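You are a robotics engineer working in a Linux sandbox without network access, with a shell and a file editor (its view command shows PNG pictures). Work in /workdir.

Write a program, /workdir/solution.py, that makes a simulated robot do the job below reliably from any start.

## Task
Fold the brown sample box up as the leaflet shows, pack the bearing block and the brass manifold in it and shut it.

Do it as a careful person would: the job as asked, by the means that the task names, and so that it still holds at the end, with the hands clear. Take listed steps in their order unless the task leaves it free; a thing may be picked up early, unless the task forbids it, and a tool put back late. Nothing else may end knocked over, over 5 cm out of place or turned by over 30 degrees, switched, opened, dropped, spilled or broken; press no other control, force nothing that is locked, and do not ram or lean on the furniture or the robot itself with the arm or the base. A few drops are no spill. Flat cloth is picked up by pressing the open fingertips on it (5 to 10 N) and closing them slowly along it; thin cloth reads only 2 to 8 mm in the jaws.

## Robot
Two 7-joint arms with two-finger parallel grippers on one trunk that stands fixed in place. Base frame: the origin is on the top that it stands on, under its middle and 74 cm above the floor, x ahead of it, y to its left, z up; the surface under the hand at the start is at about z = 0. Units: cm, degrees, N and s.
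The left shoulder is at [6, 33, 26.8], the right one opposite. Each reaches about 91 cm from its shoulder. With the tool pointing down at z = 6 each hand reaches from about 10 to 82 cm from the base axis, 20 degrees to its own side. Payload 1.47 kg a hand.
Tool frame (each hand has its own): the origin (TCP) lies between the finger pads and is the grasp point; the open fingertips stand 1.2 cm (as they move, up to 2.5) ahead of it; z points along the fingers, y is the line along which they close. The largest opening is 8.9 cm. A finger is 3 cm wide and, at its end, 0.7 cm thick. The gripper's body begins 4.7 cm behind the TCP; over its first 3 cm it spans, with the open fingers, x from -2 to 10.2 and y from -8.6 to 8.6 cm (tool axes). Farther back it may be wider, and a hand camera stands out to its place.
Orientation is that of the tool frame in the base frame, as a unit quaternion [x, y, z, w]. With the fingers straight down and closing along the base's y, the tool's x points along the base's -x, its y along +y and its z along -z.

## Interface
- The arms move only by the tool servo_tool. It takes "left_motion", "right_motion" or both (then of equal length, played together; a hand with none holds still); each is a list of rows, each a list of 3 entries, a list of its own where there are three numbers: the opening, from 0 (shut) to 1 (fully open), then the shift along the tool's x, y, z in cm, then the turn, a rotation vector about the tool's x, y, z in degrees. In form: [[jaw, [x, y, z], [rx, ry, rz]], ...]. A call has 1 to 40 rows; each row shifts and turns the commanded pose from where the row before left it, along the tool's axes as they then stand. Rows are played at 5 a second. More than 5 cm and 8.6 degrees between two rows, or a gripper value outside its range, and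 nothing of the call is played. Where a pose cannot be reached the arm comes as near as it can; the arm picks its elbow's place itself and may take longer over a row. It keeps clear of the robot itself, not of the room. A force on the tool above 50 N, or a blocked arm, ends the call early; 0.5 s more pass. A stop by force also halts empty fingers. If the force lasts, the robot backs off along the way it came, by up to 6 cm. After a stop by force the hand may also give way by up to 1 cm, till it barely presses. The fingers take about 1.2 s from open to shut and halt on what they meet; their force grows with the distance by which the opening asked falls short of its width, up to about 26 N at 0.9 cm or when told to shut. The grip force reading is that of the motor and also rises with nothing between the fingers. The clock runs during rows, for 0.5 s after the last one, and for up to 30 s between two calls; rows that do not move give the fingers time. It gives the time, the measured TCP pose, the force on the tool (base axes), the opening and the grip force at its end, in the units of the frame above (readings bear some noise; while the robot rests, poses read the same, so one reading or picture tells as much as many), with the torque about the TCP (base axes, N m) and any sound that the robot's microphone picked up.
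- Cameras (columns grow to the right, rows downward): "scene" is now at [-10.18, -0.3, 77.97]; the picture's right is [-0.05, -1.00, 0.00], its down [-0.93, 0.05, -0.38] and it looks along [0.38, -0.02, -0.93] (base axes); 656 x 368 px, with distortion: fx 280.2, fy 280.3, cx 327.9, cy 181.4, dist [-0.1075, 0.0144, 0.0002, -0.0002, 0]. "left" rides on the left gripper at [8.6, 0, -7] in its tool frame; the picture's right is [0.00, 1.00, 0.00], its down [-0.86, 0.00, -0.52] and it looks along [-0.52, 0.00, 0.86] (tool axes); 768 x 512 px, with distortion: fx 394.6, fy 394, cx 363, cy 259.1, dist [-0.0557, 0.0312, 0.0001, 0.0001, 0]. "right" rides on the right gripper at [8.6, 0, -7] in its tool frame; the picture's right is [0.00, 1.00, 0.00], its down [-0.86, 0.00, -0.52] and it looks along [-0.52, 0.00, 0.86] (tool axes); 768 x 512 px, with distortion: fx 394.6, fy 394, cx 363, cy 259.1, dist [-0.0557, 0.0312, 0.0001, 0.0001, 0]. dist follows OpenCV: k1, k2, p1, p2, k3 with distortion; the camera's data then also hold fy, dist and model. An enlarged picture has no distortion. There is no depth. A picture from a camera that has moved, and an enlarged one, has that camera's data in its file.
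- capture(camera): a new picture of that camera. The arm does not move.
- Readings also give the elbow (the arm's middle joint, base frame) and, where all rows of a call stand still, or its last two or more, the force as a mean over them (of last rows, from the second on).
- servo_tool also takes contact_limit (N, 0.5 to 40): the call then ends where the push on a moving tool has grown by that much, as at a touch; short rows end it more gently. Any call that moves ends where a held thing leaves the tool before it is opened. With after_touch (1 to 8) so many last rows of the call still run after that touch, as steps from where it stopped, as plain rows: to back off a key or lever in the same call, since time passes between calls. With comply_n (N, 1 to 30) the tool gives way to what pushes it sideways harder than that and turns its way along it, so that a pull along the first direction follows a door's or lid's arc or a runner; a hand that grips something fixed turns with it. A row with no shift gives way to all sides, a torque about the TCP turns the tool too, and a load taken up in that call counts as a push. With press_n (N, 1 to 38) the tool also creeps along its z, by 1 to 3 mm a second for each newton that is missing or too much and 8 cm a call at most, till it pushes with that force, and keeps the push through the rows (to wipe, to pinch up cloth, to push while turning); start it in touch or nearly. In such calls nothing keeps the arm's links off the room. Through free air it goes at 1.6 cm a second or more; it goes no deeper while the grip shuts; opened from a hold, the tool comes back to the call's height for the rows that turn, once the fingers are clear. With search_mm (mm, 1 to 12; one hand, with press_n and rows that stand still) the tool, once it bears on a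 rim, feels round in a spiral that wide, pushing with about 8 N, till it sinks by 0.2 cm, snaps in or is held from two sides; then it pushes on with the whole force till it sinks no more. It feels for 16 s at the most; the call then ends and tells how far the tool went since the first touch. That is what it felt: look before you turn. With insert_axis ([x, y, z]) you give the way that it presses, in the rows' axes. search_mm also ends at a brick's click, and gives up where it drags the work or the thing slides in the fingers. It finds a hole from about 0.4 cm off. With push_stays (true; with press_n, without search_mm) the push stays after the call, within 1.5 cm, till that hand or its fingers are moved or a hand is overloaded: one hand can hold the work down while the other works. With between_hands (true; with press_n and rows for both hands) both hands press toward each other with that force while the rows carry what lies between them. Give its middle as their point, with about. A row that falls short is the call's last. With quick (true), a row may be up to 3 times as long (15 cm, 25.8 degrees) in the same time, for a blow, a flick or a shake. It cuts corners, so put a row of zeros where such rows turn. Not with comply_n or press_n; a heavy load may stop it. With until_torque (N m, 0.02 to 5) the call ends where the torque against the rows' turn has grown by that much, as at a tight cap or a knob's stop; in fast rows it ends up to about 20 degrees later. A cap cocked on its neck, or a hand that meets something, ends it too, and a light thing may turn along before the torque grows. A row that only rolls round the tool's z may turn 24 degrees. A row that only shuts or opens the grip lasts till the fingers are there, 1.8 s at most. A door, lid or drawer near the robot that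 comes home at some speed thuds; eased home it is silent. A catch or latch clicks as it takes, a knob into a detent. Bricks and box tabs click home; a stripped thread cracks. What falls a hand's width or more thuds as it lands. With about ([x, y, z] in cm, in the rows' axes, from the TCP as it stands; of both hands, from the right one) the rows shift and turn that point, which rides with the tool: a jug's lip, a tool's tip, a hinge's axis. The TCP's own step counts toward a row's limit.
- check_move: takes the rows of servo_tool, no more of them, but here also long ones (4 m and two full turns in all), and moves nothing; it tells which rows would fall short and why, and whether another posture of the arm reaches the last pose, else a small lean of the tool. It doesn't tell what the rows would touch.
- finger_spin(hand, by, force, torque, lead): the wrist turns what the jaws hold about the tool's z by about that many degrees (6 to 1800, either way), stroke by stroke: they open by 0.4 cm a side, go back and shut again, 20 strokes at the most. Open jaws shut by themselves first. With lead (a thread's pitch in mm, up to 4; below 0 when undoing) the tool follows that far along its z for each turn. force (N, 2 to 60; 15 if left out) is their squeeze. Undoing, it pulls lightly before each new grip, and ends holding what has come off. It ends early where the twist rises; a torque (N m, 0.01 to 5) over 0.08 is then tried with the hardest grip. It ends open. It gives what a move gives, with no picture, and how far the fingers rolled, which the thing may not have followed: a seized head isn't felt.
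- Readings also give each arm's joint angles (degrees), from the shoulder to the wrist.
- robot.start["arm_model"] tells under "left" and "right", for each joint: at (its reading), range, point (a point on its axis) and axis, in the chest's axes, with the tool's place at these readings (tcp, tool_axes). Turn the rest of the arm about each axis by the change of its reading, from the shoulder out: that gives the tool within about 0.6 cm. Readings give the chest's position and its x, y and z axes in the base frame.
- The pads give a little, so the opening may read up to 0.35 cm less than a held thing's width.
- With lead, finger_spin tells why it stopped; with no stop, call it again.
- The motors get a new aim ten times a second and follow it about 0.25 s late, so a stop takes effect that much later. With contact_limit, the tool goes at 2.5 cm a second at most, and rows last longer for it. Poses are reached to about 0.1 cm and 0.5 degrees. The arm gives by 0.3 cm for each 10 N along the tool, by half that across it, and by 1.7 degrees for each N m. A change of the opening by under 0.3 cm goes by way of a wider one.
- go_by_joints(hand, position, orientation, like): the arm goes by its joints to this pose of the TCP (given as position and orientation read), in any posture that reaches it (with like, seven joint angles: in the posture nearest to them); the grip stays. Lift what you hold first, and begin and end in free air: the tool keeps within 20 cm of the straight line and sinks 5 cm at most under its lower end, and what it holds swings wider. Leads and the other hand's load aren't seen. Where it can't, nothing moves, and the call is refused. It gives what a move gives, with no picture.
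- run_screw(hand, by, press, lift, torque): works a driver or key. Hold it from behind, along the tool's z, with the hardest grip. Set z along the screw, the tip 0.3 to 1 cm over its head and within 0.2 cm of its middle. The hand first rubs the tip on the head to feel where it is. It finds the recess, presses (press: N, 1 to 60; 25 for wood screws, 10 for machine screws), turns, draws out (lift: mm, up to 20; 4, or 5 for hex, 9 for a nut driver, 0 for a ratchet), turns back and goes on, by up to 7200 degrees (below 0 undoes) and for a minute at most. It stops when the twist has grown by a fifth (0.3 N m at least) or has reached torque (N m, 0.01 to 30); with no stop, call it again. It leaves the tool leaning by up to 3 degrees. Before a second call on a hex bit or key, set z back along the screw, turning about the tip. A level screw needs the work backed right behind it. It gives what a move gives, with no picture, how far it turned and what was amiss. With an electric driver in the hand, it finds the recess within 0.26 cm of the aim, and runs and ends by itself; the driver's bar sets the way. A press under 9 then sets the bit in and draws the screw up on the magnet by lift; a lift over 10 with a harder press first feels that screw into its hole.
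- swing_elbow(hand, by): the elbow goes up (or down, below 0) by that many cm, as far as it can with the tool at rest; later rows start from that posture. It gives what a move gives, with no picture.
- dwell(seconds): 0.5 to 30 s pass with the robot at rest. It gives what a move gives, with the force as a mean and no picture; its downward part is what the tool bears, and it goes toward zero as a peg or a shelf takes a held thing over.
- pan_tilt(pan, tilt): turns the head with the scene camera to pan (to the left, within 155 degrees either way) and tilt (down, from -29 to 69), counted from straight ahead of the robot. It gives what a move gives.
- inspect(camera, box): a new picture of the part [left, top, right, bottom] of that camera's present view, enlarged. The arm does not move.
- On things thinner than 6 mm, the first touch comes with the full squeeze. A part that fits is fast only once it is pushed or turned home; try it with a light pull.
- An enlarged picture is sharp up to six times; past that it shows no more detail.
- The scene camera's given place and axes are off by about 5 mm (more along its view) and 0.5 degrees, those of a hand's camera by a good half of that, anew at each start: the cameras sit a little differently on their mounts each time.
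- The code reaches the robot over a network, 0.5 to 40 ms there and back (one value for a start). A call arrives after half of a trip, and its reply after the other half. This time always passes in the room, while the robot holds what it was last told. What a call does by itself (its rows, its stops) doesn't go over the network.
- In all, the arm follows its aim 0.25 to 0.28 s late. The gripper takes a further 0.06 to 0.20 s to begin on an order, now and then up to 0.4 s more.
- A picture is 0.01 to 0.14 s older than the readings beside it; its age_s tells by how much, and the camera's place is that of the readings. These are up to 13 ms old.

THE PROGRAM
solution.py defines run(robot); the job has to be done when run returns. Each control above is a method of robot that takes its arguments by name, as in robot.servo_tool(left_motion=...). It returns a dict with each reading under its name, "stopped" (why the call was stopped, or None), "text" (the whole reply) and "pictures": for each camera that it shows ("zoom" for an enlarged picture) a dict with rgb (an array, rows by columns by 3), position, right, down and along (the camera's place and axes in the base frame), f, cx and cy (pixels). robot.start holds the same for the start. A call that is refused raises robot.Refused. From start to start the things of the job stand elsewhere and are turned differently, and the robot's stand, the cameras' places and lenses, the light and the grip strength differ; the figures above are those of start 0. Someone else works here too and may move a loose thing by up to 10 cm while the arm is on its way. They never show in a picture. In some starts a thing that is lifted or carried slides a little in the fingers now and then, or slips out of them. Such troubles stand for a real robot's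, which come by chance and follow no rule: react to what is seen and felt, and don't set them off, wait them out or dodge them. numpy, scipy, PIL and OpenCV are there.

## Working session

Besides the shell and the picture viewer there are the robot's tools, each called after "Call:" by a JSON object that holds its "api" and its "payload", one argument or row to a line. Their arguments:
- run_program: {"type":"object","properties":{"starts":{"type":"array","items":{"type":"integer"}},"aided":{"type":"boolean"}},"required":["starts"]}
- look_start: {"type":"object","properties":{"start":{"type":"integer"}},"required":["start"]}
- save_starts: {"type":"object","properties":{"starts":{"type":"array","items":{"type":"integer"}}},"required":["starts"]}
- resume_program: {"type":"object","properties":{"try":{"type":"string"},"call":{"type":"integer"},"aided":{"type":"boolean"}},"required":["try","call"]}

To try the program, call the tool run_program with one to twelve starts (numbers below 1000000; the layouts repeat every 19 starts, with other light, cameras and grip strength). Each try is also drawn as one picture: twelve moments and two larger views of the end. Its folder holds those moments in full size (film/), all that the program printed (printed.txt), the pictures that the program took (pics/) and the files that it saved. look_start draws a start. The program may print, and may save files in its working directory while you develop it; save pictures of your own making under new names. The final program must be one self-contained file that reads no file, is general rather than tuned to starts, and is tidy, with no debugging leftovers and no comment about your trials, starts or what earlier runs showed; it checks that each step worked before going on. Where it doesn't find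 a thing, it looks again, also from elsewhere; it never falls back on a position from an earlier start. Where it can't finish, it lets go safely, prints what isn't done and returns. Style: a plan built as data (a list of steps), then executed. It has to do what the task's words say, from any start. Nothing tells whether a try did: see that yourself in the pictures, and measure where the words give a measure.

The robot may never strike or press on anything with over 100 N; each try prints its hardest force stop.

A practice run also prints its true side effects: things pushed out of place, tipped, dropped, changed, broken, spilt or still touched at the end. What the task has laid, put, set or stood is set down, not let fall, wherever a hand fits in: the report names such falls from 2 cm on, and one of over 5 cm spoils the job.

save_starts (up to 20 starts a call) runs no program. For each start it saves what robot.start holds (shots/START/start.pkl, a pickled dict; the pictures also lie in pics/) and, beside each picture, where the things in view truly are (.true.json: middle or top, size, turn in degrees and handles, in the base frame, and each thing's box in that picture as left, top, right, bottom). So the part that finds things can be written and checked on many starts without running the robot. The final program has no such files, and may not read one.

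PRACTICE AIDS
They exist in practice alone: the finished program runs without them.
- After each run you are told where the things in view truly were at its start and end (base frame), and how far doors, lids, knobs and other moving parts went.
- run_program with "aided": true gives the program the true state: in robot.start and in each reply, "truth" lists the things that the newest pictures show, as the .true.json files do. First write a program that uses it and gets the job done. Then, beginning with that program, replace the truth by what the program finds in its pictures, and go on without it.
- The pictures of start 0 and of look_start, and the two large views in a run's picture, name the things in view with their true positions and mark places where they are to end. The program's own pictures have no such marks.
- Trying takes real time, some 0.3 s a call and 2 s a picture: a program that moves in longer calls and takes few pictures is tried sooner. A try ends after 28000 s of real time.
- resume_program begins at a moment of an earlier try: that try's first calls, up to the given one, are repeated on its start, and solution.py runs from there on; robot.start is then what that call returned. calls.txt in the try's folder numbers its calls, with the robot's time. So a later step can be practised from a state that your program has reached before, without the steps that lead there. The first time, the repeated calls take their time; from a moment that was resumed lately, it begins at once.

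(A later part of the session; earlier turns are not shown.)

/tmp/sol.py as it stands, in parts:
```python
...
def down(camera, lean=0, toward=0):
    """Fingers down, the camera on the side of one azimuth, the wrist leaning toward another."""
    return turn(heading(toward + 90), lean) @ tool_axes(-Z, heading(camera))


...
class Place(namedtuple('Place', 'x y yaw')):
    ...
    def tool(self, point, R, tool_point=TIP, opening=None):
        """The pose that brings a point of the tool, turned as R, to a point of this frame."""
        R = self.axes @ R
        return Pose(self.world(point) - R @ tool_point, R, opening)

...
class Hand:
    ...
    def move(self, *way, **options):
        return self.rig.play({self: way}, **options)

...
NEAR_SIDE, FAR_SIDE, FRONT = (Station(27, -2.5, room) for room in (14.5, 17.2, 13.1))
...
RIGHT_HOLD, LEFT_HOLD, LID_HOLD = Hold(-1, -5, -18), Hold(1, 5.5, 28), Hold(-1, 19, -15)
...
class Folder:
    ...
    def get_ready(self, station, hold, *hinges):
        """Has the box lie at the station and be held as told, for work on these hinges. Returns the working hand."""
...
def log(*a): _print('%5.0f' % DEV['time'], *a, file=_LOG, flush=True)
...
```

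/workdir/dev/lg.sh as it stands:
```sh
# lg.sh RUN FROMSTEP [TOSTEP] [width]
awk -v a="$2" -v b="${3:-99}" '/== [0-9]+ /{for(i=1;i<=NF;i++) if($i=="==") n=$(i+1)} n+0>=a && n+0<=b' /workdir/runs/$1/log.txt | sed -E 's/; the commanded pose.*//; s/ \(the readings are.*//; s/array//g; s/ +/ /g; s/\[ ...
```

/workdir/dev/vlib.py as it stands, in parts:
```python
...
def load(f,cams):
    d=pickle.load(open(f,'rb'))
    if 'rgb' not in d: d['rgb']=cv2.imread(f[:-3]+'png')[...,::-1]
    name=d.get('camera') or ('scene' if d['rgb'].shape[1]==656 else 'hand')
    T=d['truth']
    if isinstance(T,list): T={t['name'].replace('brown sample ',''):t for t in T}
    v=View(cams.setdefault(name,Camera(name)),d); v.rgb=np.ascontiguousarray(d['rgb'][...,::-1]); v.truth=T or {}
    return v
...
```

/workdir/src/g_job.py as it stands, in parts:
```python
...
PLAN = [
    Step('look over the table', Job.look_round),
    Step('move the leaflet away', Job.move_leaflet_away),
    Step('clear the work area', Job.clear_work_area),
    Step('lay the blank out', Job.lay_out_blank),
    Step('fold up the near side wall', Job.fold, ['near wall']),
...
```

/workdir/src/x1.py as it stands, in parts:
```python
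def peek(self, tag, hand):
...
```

```bash
cd /workdir; sh dev/lg.sh 087_start52 12 14 170 | grep -v "bear \|elbow" | head -80
```

```text
 426 == 12 fold up the front wall call 234 real 818
 433 <56> box (27.4 -2.3 -0.2) err 0.01 0.15 -0.2 f=-3 sh 1.00
 433 <56> box (27.4 -2.3 -0.2) err 0.01 0.15 -0.2 sh 1.00
 449 holds l tip [0.08 5.39 0.31] err [0.47 -0.51 0.82] F [0 0 30] w 0.0 [145 -25 -108 167 0 -12 32]
 449 <57> box (27.4 -2.6 -0.2) err 0.05 -0.15 -0.2 f=1 sh 1.00
 449 <57> box (27.4 -2.6 -0.2) err 0.05 -0.15 -0.2 sh 1.00
 454 touch 0.04 r tip [3.33 0.05 0.19] err [0.19 0.05 0.02] F [8 -2 10] w 4.17 [33 -15 -3 175 12 18 19]
 459 lifted r tip [1.72 -0.09 3.93] err [0.3 -0.08 0.03] F [12 -1 6] w 4.22 [31 -25 1 173 10 30 24]
 464 <58> box (27.4 -2.6 -0.5) err -0.03 -0.17 -0.5 f=-1 s=5 i=8 sh 1.00
 464 <58> box (27.4 -2.6 -0.5) err -0.03 -0.17 -0.5 sh 1.00
 476 front r tip [-4.38 0.01 9.6] err [-0.02 0. -0.05] F [2 1 0] w 4.02 [41 -20 8 159 16 35 36]
 486 [59r] f=48 s=5
 486 <59> box (27.3 -2.4 -0.8) err 0.05 -0.12 0.2 f=46 s=9 i=10 sh 1.00
 486 <59> box (27.3 -2.4 -0.8) err 0.05 -0.12 0.2 sh 1.00
 486 == 13 roll the inner wall over the ears call 264 real 927
 501 creased r tip [0.06 -5.85 6.28] err [0.06 0.24 0.28] F [-3 -2 7] w 0.0 [40 -16 8 160 11 32 40]
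 505 creased r tip [0.24 -6.34 6.15] err [0.24 0.62 1.55] F [-11 -4 36] w 0.0 [40 -16 7 161 12 31 38]
 509 creased r tip [0.28 -6.6 6.13] err [0.27 0.66 1.53] F [-11 -3 35] w 0.0 [40 -16 7 162 12 30 37]
 513 creased r tip [0.26 -6.79 6.05] err [0.26 0.76 1.45] F [-11 2 32] w 0.0 [40 -17 7 162 12 30 37]
 517 creased r tip [0.28 -6.79 6.03] err [0.27 0.52 0.93] F [-3 1 18] w 0.0 [40 -17 7 162 12 30 38]
 527 curled r tip [0.07 -4.49 2.05] err [0.07 0.3 0.15] F [1 2 3] w 0.0 [40 -5 11 160 12 21 41]
 533 [60r] f=54 i=52 s=36
 533 <60> box (27.3 -2.5 -0.7) err 0.04 -0.18 0.3 f=52 s=57 i=27 sh 1.00
 533 <60> box (27.3 -2.5 -0.7) err 0.04 -0.18 0.3 sh 1.00
 533 == 14 click the tabs home call 278 real 1042
 543 roll r tip [0.04 -5.69 4.04] err [0.04 -0.05 0.33] F [-2 -6 10] w 5.6 [44 -11 5 161 10 26 40]
 546 roll r tip [0.08 -5.77 2.86] err [0.07 -0.01 0.16] F [-1 -6 6] w 5.28 [43 -8 6 161 8 24 42]
 548 roll r tip [0.07 -5.94 2.02] err [0.07 0.12 0.2] F [-2 -1 5] w 4.78 [43 -6 6 161 8 22 42]
 549 roll r tip [0.09 -6.28 0.96] err [0.08 0.19 -0.08] F [-1 3 0] w 3.84 [42 -4 6 161 6 21 44]
 551 roll r tip [0.03 -6.93 0.62] err [0.04 0.02 -0.05] F [1 -5 2] w 2.4 [42 -4 6 161 5 21 44]
 553 roll r tip [0.05 -7.36 0.57] err [0.04 -0. -0.08] F [1 -3 0] w 1.55 [41 -3 6 161 0 23 48]
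 554 roll r tip [0.02 -7.59 0.54] err [0.02 0.06 -0.21] F [2 -3 0] w 1.06 [41 -4 6 161 1 22 47]
 556 pinch r tip [0.01 -7.67 0.57] err [0.01 0.18 -0.27] F [-1 1 0] w 0.89 [41 -4 6 161 1 23 47]
 561 >> stopped in row 7 (right hand): F changed by as much as was asked
 561 seat r tip [0.1 -7.73 1.95] err [0. 0. 0.] F [1 2 0] w 0.93 [41 -7 6 161 2 26 46]
 567 seat r tip [0.01 -7.86 1.77] err [0.02 0.04 1.03] F [-6 -8 26] w 0.93 [41 -7 6 161 2 26 46]
 576 press r tip [0.07 -7.51 5.75] err [0.06 0.27 0.65] F [-3 1 13] w 0.0 [41 -15 7 160 3 34 45]
 582 press r tip [3.07 -7.6 5.76] err [0.06 0.18 0.66] F [-4 2 14] w 0.0 [38 -11 5 156 2 34 42]
 588 press r tip [-2.92 -7.61 5.73] err [0.07 0.17 0.63] F [-3 1 13] w 0.0 [42 -19 10 164 6 35 48]
 594 [61r] i=71
 594 <61> box (27.4 -3.0 -1.0) err -0.01 -0.17 -0.0 s=86 i=17 sh 1.00
 594 <61> box (27.4 -3.0 -1.0) err -0.00 -0.17 0.0 i=8 sh 1.00
 594 TROUBLE the tabs have not clicked home
 594 l tip [0.05 6.14 0.44] err [0.08 -0.02 -0.02] F [0 -1 5] w 0.0 [144 -25 -106 168 0 -12 32]
 594 r tip [0.07 -21.54 24.97] err [0.01 -0.02 -0.03] F [0 1 0] w 0.0 [10 -52 8 150 6 83 105]
 605 <63> box (27.4 -2.6 -1.0) err -0.01 0.09 0.0 f=50 s=57 i=43 sh 1.00
 605 <63> box (27.4 -2.6 -1.0) err -0.01 0.09 0.0 sh 1.00
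 618 holds l tip [0.1 5.5 0.32] err [0.41 -0.3 0.85] F [-1 2 31] w 0.0 [144 -27 -104 166 13 -11 21]
 618 <64> box (27.4 -2.9 -1.0) err -0.01 -0.14 -0.0 f=53 i=48 sh 1.00
 618 <64> box (27.4 -2.9 -1.0) err -0.01 -0.14 -0.0 sh 1.00
 628 roll r tip [0.04 -5.8 3.63] err [0.04 -0.18 -0.08] F [1 -3 2] w 5.47 [45 -11 3 162 10 24 40]
 630 roll r tip [0.08 -5.86 2.77] err [0.08 -0.11 0.07] F [-1 -4 4] w 5.07 [45 -9 3 162 9 23 40]
 632 roll r tip [0.05 -6.01 1.84] err [0.04 0.05 0.03] F [2 0 2] w 4.45 [44 -6 4 162 7 22 43]
 635 roll r tip [-0.01 -6.49 0.92] err [-0. -0.04 -0.12] F [0 1 0] w 3.41 [44 -5 4 162 7 20 42]
 636 roll r tip [-0.06 -6.99 0.67] err [-0.05 -0.04 0.] F [-1 -3 3] w 2.31 [43 -4 4 162 5 21 44]
 637 roll r tip [-0.04 -7.35 0.56] err [-0.04 -0.01 -0.09] F [0 0 0] w 1.55 [42 -4 5 162 1 22 47]
 639 roll r tip [-0.05 -7.61 0.66] err [-0.05 0.03 -0.09] F [0 0 0] w 1.07 [42 -4 4 162 1 22 47]
 641 pinch r tip [0.01 -7.7 0.72] err [0.01 0.15 -0.12] F [-2 4 0] w 0.93 [42 -5 4 162 1 23 47]
 646 >> stopped in row 7 (right hand): F changed by as much as was asked
 646 seat r tip [-0.04 -7.82 1.99] err [0. 0. 0.] F [-2 0 1] w 0.92 [42 -8 4 162 2 26 46]
 652 seat r tip [0.15 -7.91 1.7] err [0.16 -0. 0.96] F [-6 -6 26] w 0.91 [42 -7 4 162 1 25 46]
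 662 press r tip [0.14 -7.63 5.72] err [0.15 0.16 0.62] F [-8 0 19] w 0.01 [42 -15 5 160 3 35 45]
 668 press r tip [3.2 -7.56 5.73] err [0.21 0.23 0.63] F [-9 1 19] w 0.01 [39 -11 4 156 2 35 42]
 674 press r tip [-2.81 -7.53 5.73] err [0.19 0.26 0.63] F [-4 -1 18] w 0.01 [43 -20 9 164 5 36 48]
 680 <65> box (27.5 -3.3 -1.1) err 0.06 -0.18 -0.1 s=86 i=17 sh 1.00
 680 <65> box (27.5 -3.3 -1.1) err 0.06 -0.17 -0.1 i=7 sh 1.00
 680 TROUBLE the tabs have not clicked home
 680 l tip [0.1 6.03 0.44] err [0.08 0.01 -0.02] F [1 -1 6] w 0.0 [144 -27 -103 166 13 -11 21]
 680 r tip [0.01 -21.65 25.01] err [0.05 0.01 0.01] F [0 0 0] w 0.01 [11 -53 7 150 6 83 105]
 689 <67> box (27.4 -2.9 -1.1) err 0.04 0.14 -0.1 f=50 s=57 i=43 sh 1.00
 689 <67> box (27.4 -2.9 -1.1) err 0.04 0.14 -0.1 sh 1.00
 704 holds l tip [0.07 5.48 0.32] err [0.43 -0.29 0.99] F [-1 -1 28] w 0.0 [145 -28 -100 165 29 -11 8]
 704 <68> box (27.5 -3.2 -1.2) err 0.06 -0.21 -0.2 f=53 i=47 sh 1.00
 704 <68> box (27.5 -3.2 -1.2) err 0.06 -0.22 -0.2 sh 1.00
 714 roll r tip [-0.06 -5.69 3.71] err [-0.07 -0.07 0.] F [0 -1 2] w 4.95 [46 -11 1 163 10 24 40]
 716 roll r tip [-0.02 -5.77 2.73] err [-0.02 -0.03 0.03] F [0 -2 2] w 4.73 [46 -9 2 163 9 23 40]
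 717 >> stopped in row 6 (right hand): the held thing left the tool
 719 roll r tip [-0.04 -6.17 1.83] err [-0.03 -0.11 0.02] F [-2 -2 2] w 4.15 [45 -7 2 162 8 22 42]
 721 roll r tip [0.08 -6.51 1.06] err [0.08 -0.07 0.02] F [-1 -4 5] w 3.46 [45 -5 2 162 6 20 42]
 722 roll r tip [0.08 -6.94 0.71] err [0.07 0. 0.04] F [-1 0 4] w 2.56 [44 -5 3 163 4 20 44]
```

```bash
cd /workdir; sh dev/lg.sh 087_start41 17 18 170 | grep -v "bear \|elbow" | head -50; echo; sh dev/lg.sh 087_start49 22 22 170 | grep -v "bear \|elbow" | head -36
```

```text
 822 == 17 fold the near wing call 485 real 1608
 826 touch 0.04 l tip [2.43 0.11 0.18] err [0.4 0.11 0.01] F [14 0 5] w 4.22 [42 -15 41 171 13 20 161]
 831 lifted l tip [0.98 0.01 3.38] err [0.26 0.02 0.01] F [11 1 5] w 4.2 [47 -24 33 170 15 30 156]
 834 [121l] ng=18
 834 <121> box (24.8 -15.3 0.9) err -0.05 0.03 -0.1 ng=14 sh 1.00
 834 <121> box (24.8 -15.3 0.9) err -0.05 0.03 -0.1 sh 1.00
 847 bent 149.6 l tip [-4.69 0.11 2.35] err [-0.09 0.11 0.88] F [1 -1 3] w 3.98 [24 -21 52 171 -5 17 170]
 859 [122l] ng=90
 859 <122> box (24.8 -15.4 0.7) err -0.11 -0.02 -0.3 ng=92 sh 0.99
 859 <122> box (24.7 -15.4 0.7) err -0.12 -0.02 -0.3 sh 0.99
 859 == 18 fold the flap call 504 real 1659
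 867 touch 0.04 l tip [2.37 0.32 0.4] err [0.28 -0.01 0.21] F [14 -4 7] w 4.26 [59 -14 -24 171 7 25 31]
 870 touch -0.18 l tip [2.35 0.43 0.32] err [0.24 0.12 0.35] F [15 0 15] w 4.33 [59 -14 -23 171 7 25 32]
 872 touch -0.25 l tip [2.34 0.42 0.31] err [0.22 0.1 0.41] F [15 0 16] w 4.36 [59 -14 -23 171 7 25 32]
 874 touch -0.25 l tip [2.37 0.31 0.31] err [0.26 -0. 0.41] F [15 2 20] w 4.31 [59 -14 -23 171 7 25 32]
 876 touch -0.25 l tip [2.34 0.26 0.31] err [0.22 -0.05 0.41] F [17 -1 18] w 4.35 [59 -14 -23 171 7 25 32]
 879 touch -0.25 l tip [2.35 0.35 0.31] err [0.23 0.03 0.41] F [18 -1 17] w 4.32 [58 -14 -22 171 7 25 32]
 879 TROUBLE the edge did not come up
 879 l tip [-0.35 31.25 0.31] err [-0.03 0.23 0.41] F [1 18 17] w 4.32 [58 -14 -22 171 7 25 32]
 879 r tip [0.04 18.84 0.26] err [0.41 0.52 1.48] F [1 -2 30] w 0.0 [55 9 12 152 44 7 21]
 893 <124> box (24.8 -15.4 0.9) err -0.06 0.02 -0.1 sh 0.99
 893 <124> box (24.8 -15.4 0.9) err -0.06 0.02 -0.1 sh 1.00
 911 holds r tip [0.07 18.94 0.27] err [0.38 0.55 1.41] F [-1 -2 30] w 0.0 [57 9 9 151 44 7 22]
 911 <125> box (24.7 -15.4 0.6) err -0.14 0.06 -0.4 fl=4 sh 1.00
 911 <125> box (24.7 -15.4 0.6) err -0.14 0.06 -0.4 sh 1.00
 917 touch 0.04 l tip [2.27 0.25 0.3] err [0.15 -0.08 0.11] F [17 -4 10] w 4.4 [57 -13 -20 170 9 26 30]
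 920 touch -0.09 l tip [2.32 0.26 0.31] err [0.21 -0.04 0.25] F [16 -1 15] w 4.26 [56 -14 -20 171 9 25 30]
 922 touch -0.23 l tip [2.31 0.27 0.3] err [0.18 -0.04 0.38] F [15 -2 17] w 4.32 [58 -14 -22 171 7 25 32]
 924 touch -0.25 l tip [2.29 0.32 0.29] err [0.17 0.01 0.39] F [16 1 20] w 4.37 [58 -14 -22 171 7 25 32]
 926 touch -0.25 l tip [2.31 0.26 0.29] err [0.18 -0.05 0.39] F [16 1 20] w 4.33 [58 -13 -22 170 7 25 32]
 929 touch -0.25 l tip [2.27 0.29 0.31] err [0.16 -0.02 0.41] F [15 -1 18] w 4.37 [58 -14 -22 171 7 25 32]
 929 TROUBLE the edge did not come up
 929 l tip [-0.29 31.17 0.31] err [0.02 0.16 0.41] F [1 15 18] w 4.37 [58 -14 -22 171 7 25 32]
 929 r tip [0.08 18.89 0.27] err [0.38 0.56 1.41] F [0 -2 30] w 0.0 [57 9 9 152 44 7 22]
 944 <127> box (24.8 -15.4 0.9) err -0.08 0.01 -0.1 fl=2 sh 0.99
 944 <127> box (24.8 -15.4 0.9) err -0.08 0.01 -0.1 sh 0.99
 965 holds r tip [0.01 19. 0.26] err [0.48 0.54 1.52] F [0 -2 30] w 0.0 [56 9 11 152 44 7 22]
 965 <128> box (24.7 -15.4 0.6) err -0.18 0.05 -0.4 fl=4 sh 0.99
 965 <128> box (24.7 -15.4 0.6) err -0.18 0.05 -0.4 sh 0.99
 970 touch 0.04 l tip [2.35 0.28 0.35] err [0.25 -0.03 0.16] F [13 -4 7] w 4.25 [56 -14 -20 171 9 25 30]
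 972 touch -0.13 l tip [2.29 0.25 0.33] err [0.18 -0.06 0.31] F [16 -4 12] w 4.31 [56 -13 -19 171 9 25 30]
 974 touch -0.25 l tip [2.28 0.29 0.26] err [0.15 -0.01 0.36] F [18 -2 18] w 4.37 [56 -13 -19 171 8 25 32]
 977 touch -0.25 l tip [2.26 0.34 0.26] err [0.13 0.03 0.36] F [18 0 22] w 4.41 [56 -13 -19 171 9 25 31]
 980 touch -0.25 l tip [2.29 0.3 0.28] err [0.17 -0.02 0.38] F [15 2 21] w 4.31 [59 -13 -22 170 7 25 32]
 982 touch -0.25 l tip [2.29 0.19 0.28] err [0.15 -0.13 0.38] F [15 4 24] w 4.31 [58 -13 -22 170 7 25 32]
 982 TROUBLE the edge did not come up
 982 l tip [-0.19 31.19 0.28] err [0.13 0.15 0.38] F [-4 15 24] w 4.31 [58 -13 -22 170 7 25 32]
 982 r tip [0.01 18.92 0.26] err [0.46 0.51 1.52] F [0 -2 30] w 0.0 [56 9 11 152 44 7 22]
 990 PRINT Not done: fold the flap; set the box on its bottom; pack the bearing block; pack the manifold; shut 
 990 END call 575 real 1835

 1004 == 22 shut the box call 586 real 1875
 1014 by joints left [-74. -10. 143. 83. 6. 88. 160.] [46. -41. 1. 128. 1. 93. 137.]
 1019 <143> box (24.3 -16.3 0.8) err 0.01 -0.32 -0.2 sh 1.00
 1019 <143> box (24.3 -16.3 0.8) err 0.01 -0.32 -0.2 sh 1.00
 1037 swung l tip [3.11 2.53 8.6] err [0.01 0.06 0.05] F [1 1 2] w 0.0 [175 -20 -115 136 -23 17 78]
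 1037 swung r tip [3.07 -10.86 3.82] err [-0.02 0.11 -0.06] F [0 0 0] w 0.02 [23 -20 -50 171 33 46 -51]
 1044 [144r] fl=54 l=63 fbe=90 b=90 nbe=90
 1048 tucked l tip [3.12 4.07 5.67] err [0.04 0.07 0.] F [0 1 0] w 8.87 [175 -27 -126 142 -59 -3 101]
 1048 tucked r tip [3.11 -6.55 6.51] err [0.01 0.02 0.04] F [1 -2 1] w 0.02 [18 -40 -12 178 20 40 -7]
 1048 [146r] fl=114 l=71 b=85
 1050 lowered l tip [3.08 3.97 5.19] err [0. 0.05 0.31] F [-1 3 7] w 8.75 [171 -31 -116 137 -52 16 97]
 1050 lowered r tip [3.01 -7.01 6.42] err [-0.09 -0.01 -0.11] F [1 -4 -3] w 0.02 [17 -39 -18 178 21 41 -14]
 1052 >> stopped in row 4 (left hand): the held thing left the tool
 1053 [148r] l=80 fl=94 b=87
 1058 pressed l tip [3.09 3.96 4.9] err [0.01 -0. 0.03] F [0 0 0] w 8.54 [172 -31 -116 136 -52 17 98]
 1058 pressed r tip [3.05 -4.97 5.97] err [-0.04 -0.08 0.05] F [0 0 1] w 0.02 [21 -37 -9 178 24 37 -6]
 1074 [150l] fl=88 l=92
 1074 <151> box (24.3 -16.7 0.5) err 0.04 -0.26 0.5 b=98 fl=88 l=99 sh 1.00
 1074 <151> box (24.3 -16.7 0.5) err 0.04 -0.25 0.5 b=63 l=106 sh 1.00
 1074 TROUBLE the lid has not stayed shut
 1074 l tip [-0.25 30.38 25.] err [-0.05 0.05 0.] F [0 0 0] w 0.0 [54 -44 -5 146 -4 78 142]
 1074 r tip [0.06 -21.66 24.96] err [-0.05 0.02 -0.04] F [0 1 0] w 0.02 [-27 -61 7 153 6 88 66]
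 1074 <153> box (24.3 -16.6 0.5) err 0.04 -0.25 0.5 sh 1.00
 1074 <153> box (24.3 -16.6 0.5) err 0.05 -0.25 0.5 b=65 sh 1.00
 1092 swung l tip [3.07 2.4 8.63] err [0.01 -0.07 0.08] F [0 0 0] w 0.0 [175 -22 -115 135 -27 18 80]
 1092 swung r tip [3.05 -10.98 3.83] err [-0.01 -0. -0.04] F [0 0 1] w 0.02 [33 -28 -65 171 19 42 -41]
 1103 tucked l tip [3.1 4.12 5.6] err [0.04 0.12 -0.07] F [0 1 0] w 8.87 [175 -28 -127 141 -63 -2 105]
 1103 tucked r tip [3.11 -6.55 6.52] err [0.06 0.02 0.05] F [0 0 0] w 0.02 [23 -41 -21 178 10 39 -1]
 1106 lowered l tip [3.12 4.09 4.81] err [0.06 0.14 -0.06] F [0 1 0] w 8.61 [172 -32 -116 136 -54 18 98]
 1106 lowered r tip [3.11 -6.98 6.58] err [0.05 0.01 0.05] F [0 0 0] w 0.02 [23 -42 -28 178 11 40 -8]
 1113 pressed l tip [3.1 4.09 4.81] err [0.04 0.14 -0.06] F [0 1 0] w 8.61 [172 -32 -116 136 -54 18 98]
 1113 pressed r tip [3.04 -4.97 6.05] err [-0.01 -0.08 0.13] F [0 0 0] w 0.02 [26 -39 -18 178 15 36 0]
 1126 <161> box (24.3 -16.8 0.5) err 0.03 -0.32 0.5 b=58 l=104 sh 0.96
 1126 <161> box (24.4 -16.8 0.5) err 0.05 -0.33 0.5 b=63 l=109 sh 1.00
 1126 TROUBLE the lid has not stayed shut
 1126 l tip [-0.03 30.24 24.9] err [-0.01 0.07 -0.1] F [0 1 0] w 0.01 [45 -43 2 145 2 77 136]
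```

```bash
cd /workdir; for r in runs/087_* runs/086_*; do echo "--- $r"; sh dev/lg.sh $(basename $r) 13 14 170 | grep -E "creased|seat|press|\] .*(s|i)=|click" | grep -v "==" | awk '{ $1=""; print }' | sed -e 's/ r tip//' -e 's/ w .*//' -e 's/err \[[^]]*\]//' | head -14 | tr '\n' ';' | cut -c1-620; echo; done
```

```text
--- runs/087_start40
 creased [0.07 -5.95 6.19]  F [-2 -4 7]; creased [0.12 -6.44 5.38]  F [-6 2 16]; creased [0.18 -6.19 5.17]  F [-2 1 14]; [64r] i=31 f=52; >> heard: click, click | stopped in row 7 (right hand): F changed by as much as was asked; seat [0.06 -7.64 1.96]  F [-1 -1 1]; press [0.02 -7.79 5.76]  F [-6 -4 17]; [65r] fw=89 nw=89 i=98 s=81 f=90 ffe=90 nfe=90;

--- runs/087_start41
 creased [-0.03 -6.02 6.28]  F [1 -4 6]; creased [0.04 -6.49 5.4]  F [-6 1 18]; creased [0.15 -6.23 5.14]  F [-3 1 16]; [102r] i=31 f=52 s=58; seat [-0.1 -7.69 2.06]  F [0 2 0]; >> heard: click, click; seat [0.05 -7.8 1.77]  F [-8 -6 27]; press [0.06 -7.75 5.82]  F [-6 -1 14]; [103r] fw=89 nw=89 i=98 s=81 f=90 ffe=90 nfe=90;

--- runs/087_start46

--- runs/087_start47
 creased [0.03 -6.02 6.18]  F [-1 -4 6]; creased [0.09 -6.53 5.41]  F [-6 1 19]; creased [0.18 -6.28 5.14]  F [-3 1 16]; [60r] i=31 f=51; >> heard: click, click | stopped in row 8 (right hand): F changed by as much as was asked; seat [-0.01 -7.78 1.66]  F [-1 -1 -1]; press [0.02 -7.63 5.79]  F [-6 -4 17]; [61r] nw=89 fw=89 i=96 s=83 f=90 nfe=90 ffe=90;

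--- runs/087_start49
 creased [0.03 -6.09 6.23]  F [-1 -5 6]; creased [0.07 -6.49 5.3]  F [-5 3 16]; creased [0.23 -6.3 5.11]  F [-3 1 16]; [97r] i=31 f=52 s=57; >> heard: click, click | stopped in row 7 (right hand): F changed by as much as was asked; seat [0.09 -7.69 1.94]  F [-1 0 0]; press [-0.01 -7.79 5.79]  F [-3 -4 14]; [98r] nw=89 fw=89 i=98 s=81 f=90 nfe=90 ffe=90;

--- runs/087_start50
 creased [0.05 -5.99 6.22]  F [0 -3 5]; creased [0.09 -6.49 5.25]  F [-4 2 13]; creased [0.22 -6.23 4.93]  F [-2 1 13]; [67r] f=52 i=29 s=57; >> heard: click, click | stopped in row 6 (right hand): F changed by as much as was asked; seat [0.05 -7.83 2.09]  F [-1 1 0]; press [-0.03 -7.76 5.79]  F [-6 -4 18]; [68r] nw=89 fw=89 i=97 s=83 f=90 nfe=90 ffe=90;

--- runs/087_start52
 creased [0.06 -5.85 6.28]  F [-3 -2 7]; creased [0.24 -6.34 6.15]  F [-11 -4 36]; creased [0.28 -6.6 6.13]  F [-11 -3 35]; creased [0.26 -6.79 6.05]  F [-11 2 32]; creased [0.28 -6.79 6.03]  F [-3 1 18]; [60r] f=54 i=52 s=36; seat [0.1 -7.73 1.95]  F [1 2 0]; seat [0.01 -7.86 1.77]  F [-6 -8 26]; press [0.07 -7.51 5.75]  F [-3 1 13]; press [3.07 -7.6 5.76]  F [-4 2 14]; press [-2.92 -7.61 5.73]  F [-3 1 13]; [61r] i=71; TROUBLE the tabs have not clicked home; seat [-0.04 -7.82 1.99]  F [-2 0 1];

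--- runs/087_start54
 creased [0.06 -6.05 6.22]  F [-1 -3 5]; creased [0.16 -6.31 6.02]  F [-10 0 30]; creased [0.15 -6.8 5.44]  F [-7 2 18]; creased [0.26 -6.55 5.28]  F [-4 0 18]; [86r] i=30 f=52; >> heard: click, click; seat [0.14 -7.67 1.33]  F [-3 -2 14]; press [-0. -7.53 5.79]  F [-7 -2 19]; [87r] fw=89 nw=89 i=95 f=90 s=84 ffe=90 nfe=90;

--- runs/087_start55
 creased [0.03 -5.94 6.21]  F [0 -3 7]; creased [0.06 -6.43 5.16]  F [-5 5 12]; creased [0.12 -6.32 5.05]  F [-6 -2 19]; [71r] i=30 f=52 s=57; >> heard: click, click; seat [0.13 -7.78 1.17]  F [-1 -7 13]; press [-0.01 -7.52 5.79]  F [-6 -4 17]; [72r] fw=89 nw=89 i=95 f=90 s=84 ffe=90 nfe=90;

--- runs/087_start61
 creased [0.11 -6.05 6.24]  F [0 -4 6]; creased [0.14 -6.47 5.37]  F [-6 2 17]; creased [0.25 -6.19 5.07]  F [-3 1 16]; [92r] i=31 f=52 s=57; >> heard: click, click | stopped in row 8 (right hand): F changed by as much as was asked; seat [0.11 -7.76 1.7]  F [1 1 0]; press [-0.05 -7.72 5.82]  F [-7 -4 18]; [93r] fw=89 nw=89 i=96 s=83 f=90 ffe=90 nfe=90;

--- runs/087_start64
 creased [0.12 -5.94 6.21]  F [-1 -4 6]; creased [0.18 -6.46 5.17]  F [-5 3 12]; creased [0.27 -6.23 4.95]  F [-2 0 15]; [77r] i=30 f=52 s=57; >> heard: click, click; seat [0.17 -7.55 1.33]  F [-2 0 13]; press [0.07 -7.5 5.8]  F [-5 -5 19]; [78r] fw=89 nw=89 i=96 f=90 s=83 ffe=90 nfe=90;

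--- runs/086_start19
 creased [0.13 -5.96 6.22]  F [-1 -2 6]; creased [0.21 -6.47 5.29]  F [-5 3 14]; creased [0.32 -6.25 5.05]  F [-4 2 16]; [72r] f=52 i=31; >> heard: click, click; seat [0.14 -7.68 1.22]  F [-2 -4 13]; press [-0.07 -7.52 5.77]  F [-7 -2 19]; [73r] nw=89 fw=89 i=95 f=90 s=84 nfe=90 ffe=90;

--- runs/086_start22
 creased [0.04 -6.02 6.19]  F [-1 -4 7]; creased [0.15 -6.29 6.12]  F [-12 1 32]; creased [0.14 -6.82 5.55]  F [-8 -1 22]; creased [0.12 -7.27 5.66]  F [-8 -5 26]; creased [0.19 -7.02 5.61]  F [-10 -5 32]; [90r] i=31 f=52 s=57; >> heard: click, click; seat [0.19 -7.74 1.26]  F [-3 -2 18]; press [-0.02 -7.6 5.82]  F [-7 -1 17]; [91r] fw=89 nw=89 i=98 f=90 s=82 ffe=90 nfe=90;

--- runs/086_start23
 creased [0.08 -5.92 6.2]  F [1 -3 4]; creased [0.13 -6.48 5.34]  F [-6 0 18]; creased [0.27 -6.16 4.99]  F [-2 1 15]; [92r] f=52 i=29 s=57; >> heard: click, click; seat [0.11 -7.74 1.1]  F [0 -6 15]; press [0.05 -7.55 5.78]  F [-6 -4 18]; [93r] fw=89 nw=89 i=94 f=90 s=85 ffe=90 nfe=90;

--- runs/086_start32
 creased [0.03 -6. 6.26]  F [0 -3 6]; creased [0.12 -6.55 5.41]  F [-5 1 17]; creased [0.13 -7.04 5.62]  F [-8 -4 25]; creased [0.09 -7.47 5.68]  F [-7 -4 26]; creased [0.12 -7.29 5.66]  F [-10 -11 36]; [52r] i=31 f=52 s=58; >> heard: click, click; seat [0.18 -7.69 1.43]  F [-4 -4 21]; press [0.08 -7.64 5.79]  F [-6 -2 17]; [53r] nw=89 fw=89 i=97 f=90 s=82 nfe=90 ffe=90;

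--- runs/086_start34
 creased [0.01 -5.96 6.21]  F [0 -3 6]; creased [0.07 -6.53 5.38]  F [-5 1 17]; creased [0.22 -6.26 5.02]  F [-4 2 17]; [93r] i=30 f=52; >> heard: click, click; seat [0.15 -7.64 1.38]  F [-5 -2 18]; press [0.02 -7.58 5.76]  F [-7 -7 20]; [94r] fw=89 nw=89 i=94 f=90 s=85 ffe=90 nfe=90;

--- runs/086_start44
 creased [0.04 -6. 6.22]  F [0 -4 6]; creased [0.11 -6.18 5.89]  F [-14 4 28]; creased [0.13 -6.81 5.53]  F [-8 -1 23]; creased [0.18 -7.3 5.69]  F [-8 -5 26]; creased [0.2 -6.82 5.57]  F [-9 -2 30]; [71r] i=31 f=52 s=57; >> heard: click, click | stopped in row 9 (right hand): F passed its limit at 50 N; seat [0.11 -7.72 1.6]  F [-10 -5 31]; press [0.08 -7.55 5.8]  F [-4 -2 16]; [72r] nw=89 fw=89 i=97 s=82 f=90 nfe=90 ffe=90;

--- runs/086_start45
 creased [-0.01 -5.99 6.25]  F [0 -4 5]; creased [0.12 -6.47 5.33]  F [-6 2 16]; creased [0.22 -6.26 5.08]  F [-3 2 16]; [63r] i=31 f=52 s=57; >> heard: click, click; seat [0.15 -7.68 1.2]  F [-4 -1 16]; press [-0.03 -7.67 5.78]  F [-6 -7 21]; [64r] nw=89 fw=89 i=94 f=90 s=85 nfe=90 ffe=90;

--- runs/086_start48
 creased [0.03 -6.02 6.17]  F [0 -5 6]; creased [0.16 -6.46 5.34]  F [-6 1 15]; creased [0.31 -6.14 5.13]  F [-2 0 18]; [68r] i=30 f=52 s=58; >> heard: click, click; seat [0.27 -7.59 1.25]  F [-2 -4 16]; press [0.12 -7.57 5.76]  F [-6 -7 20]; [69r] nw=89 fw=89 i=94 f=90 s=85 nfe=90 ffe=90;
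```

```bash
cd /workdir; cat > /tmp/w.py <<'E'
import glob,pickle,re,os
for r in sorted(glob.glob('runs/087_*')+glob.glob('runs/086_*')):
    if not os.path.exists(r+'/state13.pkl'): continue
    k=pickle.load(open(r+'/state13.pkl','rb'))['dev']['k']
    T={}
    for i in range(max(1,k-6),k+1): T.update(pickle.load(open(r+'/p%02d.pkl'%i,'rb'))['truth'])
    g=lambda n:T.get('box '+n,{}).get('now',0)
    L=open(r+'/log.txt').read(); z=re.findall(r'creased r tip \[\s*\S+\s+(\S+)\s+(\S+?)\s*\]',L)
    mx=re.findall(r'bent (\S+)',L)[:2]
    S=pickle.load(open(r+'/state13.pkl','rb')); p=S['things'][2][0]; t=T['box']
    print(r[5:],'walls',g('right side'),g('left side'),'ears',g('right front ear'),g('left front ear'),'f',g('front wall'),'bent',mx,'dy %.2f dx %.2f dyaw %.1f'%(p[1]-t['centre'][1],p[0]-t['centre'][0],p[2]-t['yaw']),z[:2])
E
python /tmp/w.py
```

```text
086_start19 walls 85.9 85.7 ears 86.8 85.8 f 49.1 bent ['144.3', '144.4'] dy 0.02 dx -0.00 dyaw 0.1 [('-5.96', '6.22'), ('-6.47', '5.29')]
086_start22 walls 83.2 85.2 ears 85.9 84.9 f 48.0 bent ['143.9', '144.0'] dy -0.17 dx 0.11 dyaw -0.5 [('-6.02', '6.19'), ('-6.29', '6.12')]
086_start23 walls 85.5 85.4 ears 86.3 86.2 f 48.9 bent ['144.3', '143.3'] dy 0.10 dx 0.01 dyaw 0.3 [('-5.92', '6.2'), ('-6.48', '5.34')]
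086_start32 walls 84.6 85.0 ears 85.2 85.6 f 48.1 bent ['143.1', '143.3'] dy -0.01 dx -0.02 dyaw 0.5 [('-6.', '6.26'), ('-6.55', '5.41')]
086_start34 walls 84.6 84.8 ears 86.6 84.5 f 48.5 bent ['143.3', '144.0'] dy -0.04 dx -0.06 dyaw 0.2 [('-5.96', '6.21'), ('-6.53', '5.38')]
086_start44 walls 84.6 85.1 ears 85.7 85.1 f 47.3 bent ['144.2', '143.8'] dy -0.21 dx -0.06 dyaw -0.0 [('-6.', '6.22'), ('-6.18', '5.89')]
086_start45 walls 86.0 84.7 ears 86.2 86.0 f 48.0 bent ['143.3', '144.0'] dy -0.10 dx -0.07 dyaw -0.2 [('-5.99', '6.25'), ('-6.47', '5.33')]
086_start48 walls 84.3 85.3 ears 86.2 85.5 f 47.6 bent ['144.0', '143.3'] dy -0.16 dx 0.06 dyaw 0.3 [('-6.02', '6.17'), ('-6.46', '5.34')]
087_start40 walls 84.6 84.9 ears 85.9 85.5 f 48.6 bent ['143.2', '143.2'] dy -0.15 dx -0.01 dyaw 0.2 [('-5.95', '6.19'), ('-6.44', '5.38')]
087_start41 walls 84.9 85.2 ears 85.9 86.4 f 47.9 bent ['143.2', '143.2'] dy -0.10 dx 0.03 dyaw 0.5 [('-6.02', '6.28'), ('-6.49', '5.4')]
087_start47 walls 85.1 85.7 ears 86.3 86.3 f 45.9 bent ['143.8', '143.6'] dy -0.10 dx -0.10 dyaw 0.4 [('-6.02', '6.18'), ('-6.53', '5.41')]
087_start49 walls 84.7 85.3 ears 85.5 85.9 f 47.2 bent ['143.3', '143.9'] dy -0.17 dx 0.03 dyaw -0.1 [('-6.09', '6.23'), ('-6.49', '5.3')]
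087_start50 walls 84.9 85.1 ears 85.2 85.3 f 48.5 bent ['143.6', '143.1'] dy 0.15 dx 0.01 dyaw -0.4 [('-5.99', '6.22'), ('-6.49', '5.25')]
087_start52 walls 84.5 85.7 ears 87.0 85.7 f 47.5 bent ['144.0', '143.3'] dy -0.12 dx 0.05 dyaw 0.2 [('-5.85', '6.28'), ('-6.34', '6.15')]
087_start54 walls 84.0 86.0 ears 86.4 86.6 f 48.4 bent ['144.0', '143.3'] dy 0.13 dx -0.01 dyaw 0.2 [('-6.05', '6.22'), ('-6.31', '6.02')]
087_start55 walls 83.9 86.6 ears 86.3 86.5 f 47.7 bent ['143.9', '143.0'] dy 0.04 dx 0.00 dyaw 0.3 [('-5.94', '6.21'), ('-6.43', '5.16')]
087_start61 walls 85.3 86.5 ears 85.7 86.3 f 47.5 bent ['144.2', '144.2'] dy -0.08 dx -0.03 dyaw 0.2 [('-6.05', '6.24'), ('-6.47', '5.37')]
087_start64 walls 84.6 85.9 ears 86.1 85.1 f 47.9 bent ['145.1', '143.4'] dy 0.08 dx 0.00 dyaw 0.5 [('-5.94', '6.21'), ('-6.46', '5.17')]
```

```bash
cd /workdir; cat src/x1.py; cat src/x2.py; cat dev/build.py; sh dev/lg.sh 087_start52 13 13 200 | head -3; grep -n "== 13\|== 14" runs/087_start52/log.txt
```

```text
def peek(self, tag, hand):
    r = self.rig.robot.capture(camera='left' if self.hold else 'scene'); keep(r, 'left') if tag.startswith('*') else None
    T = {t['name'].replace('brown sample box', '').strip(): t for t in r['truth']}
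    g = lambda n: T[n]['now'] if n in T else np.nan
    s = np.nan
    if 'inner wall' in T:
        t = T['inner wall']; d = (np.array(t['centre']) - t['pivot']) @ self.box.place.axes
        if 'handles' in t: d = (np.array(t['handles'][0]) - t['pivot']) @ self.box.place.axes
        s = np.degrees(np.arctan2(d[2], -d[1])) % 360 - g('front wall') - g('inner wall')
    log('  %s f=%.0f s=%.0f(%.0f) i=%.0f ears %.0f %.0f walls %.1f %.1f' % (tag, g('front wall'), s, g('wall top'), g('inner wall'), g('left front ear'), g('right front ear'), g('left side'), g('right side')),
        'tip', self.box.place.local(hand.at(TIP))[1:], 'F', (hand.force @ self.box.place.axes).round()[1:], 'w', hand.width, 'box', T['']['centre'] if '' in T else '', 'L', self.rig.left.force.round())
_show = show
def show(hand, tag='', frame=None):
    if tag in ('roll', 'pinch', 'press', 'creased', 'curled'): peek(JOB[0], tag, hand)
    else: _show(hand, tag, frame)
JOB = []
_init = Job.__init__
def init(self, robot): _init(self, robot); JOB.append(self)
Job.__init__ = init
TRIES = 1
def peek(self, tag, hand):
    r = self.rig.robot.capture(camera='left' if self.hold else 'scene'); keep(r, 'left') if tag.startswith('*') else None
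    T = {t['name'].replace('brown sample box', '').strip(): t for t in r['truth']}
    g = lambda n: T[n]['now'] if n in T else np.nan
    s = np.nan
    if 'inner wall' in T:
        t = T['inner wall']; d = (np.array(t['centre']) - t['pivot']) @ self.box.place.axes
        if 'handles' in t: d = (np.array(t['handles'][0]) - t['pivot']) @ self.box.place.axes
        s = np.degrees(np.arctan2(d[2], -d[1])) % 360 - g('front wall') - g('inner wall')
    log('  %s f=%.0f s=%.0f(%.0f) i=%.0f ears %.0f %.0f walls %.1f %.1f' % (tag, g('front wall'), s, g('wall top'), g('inner wall'), g('left front ear'), g('right front ear'), g('left side'), g('right side')),
        'tip', self.box.place.local(hand.at(TIP))[1:], 'F', (hand.force @ self.box.place.axes).round()[1:], 'w', hand.width, 'box', T['']['centre'] if '' in T else '', 'L', self.rig.left.force.round())
_show = show
def show(hand, tag='', frame=None):
    if tag in ('roll', 'pinch', 'press', 'creased', 'curled'): peek(JOB[0], tag, hand)
    else: _show(hand, tag, frame)
JOB = []
_init = Job.__init__
def init(self, robot): _init(self, robot); JOB.append(self)
Job.__init__ = init
TRIES = 1
def curl(self):
    hand, R = self.get_ready(FRONT, LEFT_HOLD, 'front', 'inner'), down(0, 5, -90)
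    def tips(*points):
        return [self.box.place.tool((0, y, z), R, opening=0) for y, z in points]
    hand.move(*tips((-19, 13), (-19, 6.5), (-17, 6.5)))
    peek(self, 'start', hand)
    for pts in ([(-14, 7.3), (-9, 7.5)], [(-7.4, 7.35)], [(-6.8, 7.05)], [(-6.3, 6.5)]):
        hand.move(*tips(*pts), step=0.5); peek(self, 'over %s' % (pts[-1],), hand)
    for pts in ([(-6.1, 6.0)], [(-7.0, 6.2)], [(-7.1, 5.5)], [(-7.1, 5.0)], [(-7.0, 4.6)], [(-6.8, 4.3)]):
        hand.move(*tips(*pts), step=0.3, rest=3); peek(self, 'press %s' % (pts[0],), hand)
    for pts in ((-5.4, 5.5), (-3.6, 5), (-3.3, 4.2), (-3.8, 3), (-4.8, 1.9)):
        hand.move(*tips(pts), step=0.4); peek(self, 'in %s' % (pts,), hand)
    self.rig.call('dwell', seconds=5)
    hand.move(*tips((-3.6, 2.8), (-3, 3.7), (-2.6, 4.7), (-2, 8), (-5, 13)), step=1.5)
    peek(self, 'rest', hand)
    self.look({'front': 52, 'strip': 57, 'inner': 30})
PLAN[13] = PLAN[13]._replace(action=curl)
"""build.py final | build.py [stop=N] [resume=RUN:STEP] [extra=file] [out=file]"""
import sys,glob,pickle,base64,zlib,re
opt=dict((a.split('=')+[''])[:2] for a in sys.argv[1:])
src=''.join(open(f).read() for f in sorted(glob.glob('/workdir/src/[a-g]_*.py')))
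if 'final' in opt:
    src=''.join(l for l in src.splitlines(True) if not l.rstrip().endswith('#D'))
else:
    src+=open('/workdir/src/z_dev.py').read()
    if 'stop' in opt: src+="DEV['stop']=%s\n"%opt['stop']
    if 'resume' in opt:
        r,n=opt['resume'].split(':'); f,=glob.glob('/workdir/runs/%s/state%02d.pkl'%(r,int(n))); raw=open(f,'rb').read()
        src+="DEV['resume']=pickle.loads(zlib.decompress(base64.b64decode(%r)))\n"%base64.b64encode(zlib.compress(raw))
        print('resume',f.split('/')[-2],'call',pickle.loads(raw)['dev']['calls'])
    if 'extra' in opt: src+=open(opt['extra']).read()
compile(src,'solution.py','exec')
open(opt.get('out','/workdir/solution.py'),'w').write(src); print(len(src.splitlines()),'lines')
 486 == 13 roll the inner wall over the ears call 264 real 927
 488 bear l tip [27.52 3.22 0.33] err [0.55 -0.55 0.78] F [1 -1 26] w 0.0 [144 -25 -107 168 0 -12 32]
 489 bear l tip [27.52 3.22 0.31] err [0.52 -0.52 0.85] F [-1 1 33] w 0.0 [144 -26 -107 168 0 -12 32]
167:  486 == 13 roll the inner wall over the ears  call 264  real 927
180:  533 == 14 click the tabs home  call 278  real 1042
```

```bash
cd /workdir; head -17 src/x1.py > src/x3.py; echo "TRIES = 1" >> src/x3.py; cat >> src/x3.py <<'E'
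def curl(self):
    hand, R = self.get_ready(FRONT, LEFT_HOLD, 'front', 'inner'), down(0, 5, -90)
    def tips(*points):
        return [self.box.place.tool((0, y, z), R, opening=0) for y, z in points]
    hand.move(*tips((-19, 13), (-19, 6.5), (-17, 6.5)))
    for pts in ([(-14, 7.3), (-9, 7.5)], [(-7.4, 7.35)], [(-6.8, 7.05)], [(-6.3, 6.5)], [(-6.1, 6)]):
        hand.move(*tips(*pts), step=0.4); peek(self, 'over %s' % (pts[-1],), hand)
    for y in (-7, -7.3, -7.6, -8):
        hand.move(*tips((y, 6.2)), step=0.3); peek(self, 'back %s' % y, hand)
        hand.move(*tips((y - 0.1, 5), (y, 4.6)), step=0.3, rest=5); peek(self, '*down %s' % y, hand)
PLAN[13] = PLAN[13]._replace(action=curl)
E
python dev/build.py stop=14 resume=087_start52:13 extra=src/x3.py
```

```text
resume 087_start52 call 264
1859 lines
```

Call:
{"api": "resume_program", "payload": {
  "try": "087_start52",
  "call": 264,
  "aided": true
}}

```text
start 52: the program ran to its end; ended at 525 s after 33 calls; force stops 1, the hardest at 50 N; side effects: none; picture: runs/088_start52/film.png
truly, at the start (base frame, cm): brown sample box middle [9.9, -17.8, 0.2], turned 3.0 degrees; bearing block middle [56.5, -15.1, 0.9], turned 87.0 degrees; brown sample box inside top [9.9, -17.7, 0.3], turned 3.0 degrees; brass manifold middle [26.5, 24.6, 0.9], turned -21.0 degrees; stapler arm middle [39.5, -40.9, 4.1], turned to -0.0 degrees (shut 0.0, open 9.0); stapler middle [39.5, -41.0, 1.6], turned 77.0 degrees; leaflet middle [38.6, -6.1, 13.3], turned -101.0 degrees; brown sample box right front ear middle [21.9, -27.9, 0.2], turned to -0.0 degrees (shut 90.0, open 0.0); notebook middle [50.0, 41.0, 0.7], turned -82.0 degrees; brown sample box right side middle [21.3, -17.2, 0.2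], turned to -0.0 degrees (shut 90.0, open 0.0); brown sample box right lid wing middle [18.9, 4.4, 0.2], turned to 0.0 degrees (shut 90.0, open 0.0)
truly, at the end (base frame, cm): brown sample box middle [27.3, -2.3, 0.2], turned -1.0 degrees; bearing block middle [52.1, -36.1, 0.9], turned 133.0 degrees; brown sample box inside top [27.4, -2.1, 0.3], turned -1.0 degrees; brass manifold middle [31.9, 40.1, 0.9], turned -21.0 degrees; brown sample box inner wall middle [27.2, -12.6, 7.6], turned to 12.6 degrees (shut 90.0, open 0.0); brown sample box wall top middle [27.2, -13.8, 4.8], turned to 50.2 degrees (shut 90.0, open 0.0); brown sample box right front ear middle [33.2, -10.3, 3.2], turned to 86.9 degrees (shut 90.0, open 0.0); brown sample box front wall middle [27.2, -12.2, 2.3], turned to 52.0 degrees (shut 90.0, open 0.0); brown sample box left front ear middle [21.3, -10.3, 3.1], turned to 85.7 degrees (shut 90.0, open 0.0); brown sample box left back ear middle [21.5, 5.8, 3.1], turned to 85.5 degrees (shut 90.0, open 0.0); brown sample box right back ear middle [33.4, 5.6, 3.2], turned to 86.5 degrees (shut 90.0, open 0.0); brown sample box back wall middle [27.5, 8.6, 0.2], turned to 0.1 degrees (shut 90.0, open 0.0); brown sample box right side middle [36.2, -2.4, 2.9], turned to 84.8 degrees (shut 90.0, open 0.0); brown sample box left side middle [18.5, -2.2, 2.9], turned to 86.3 degrees (shut 90.0, open 0.0); brown sample box lid middle [27.6, 19.0, 0.2], turned to -0.2 degrees (shut 90.0, open 0.0); brown sample box left lid wing middle [17.3, 19.5, 0.2], turned to 0.1 degrees (shut 90.0, open 0.0)
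truly, parts that move: stapler arm turns from 0 (shut) to 9 (open) degrees: -0 at the start, -0 to -0 on the way, -0 at the end; brown sample box right front ear turns from 90 (shut) to 0 (open) degrees: -0 at the start, -17.9 to 148.9 on the way, 86.9 at the end; brown sample box right side turns from 90 (shut) to 0 (open) degrees: -0 at the start, -0 to 142.7 on the way, 84.8 at the end; brown sample box right lid wing turns from 90 (shut) to 0 (open) degrees: 0 at the start, 0 to 0.1 on the way, 0.1 at the end; brown sample box right back ear turns from 90 (shut) to 0 (open) degrees: 0 at the start, -17.8 to 148.4 on the way, 86.5 at the end; brown sample box inner wall turns from 90 (shut) to 0 (open) degrees: -0 at the start, -0 to 27.7 on the way, 12.6 at the end; brown sample box wall top turns from 90 (shut) to 0 (open) degrees: -0 at the start, -0 to 91.6 on the way, 50.2 at the end; brown sample box front wall turns from 90 (shut) to 0 (open) degrees: -0 at the start, -0.1 to 92.1 on the way, 52 at the end
```

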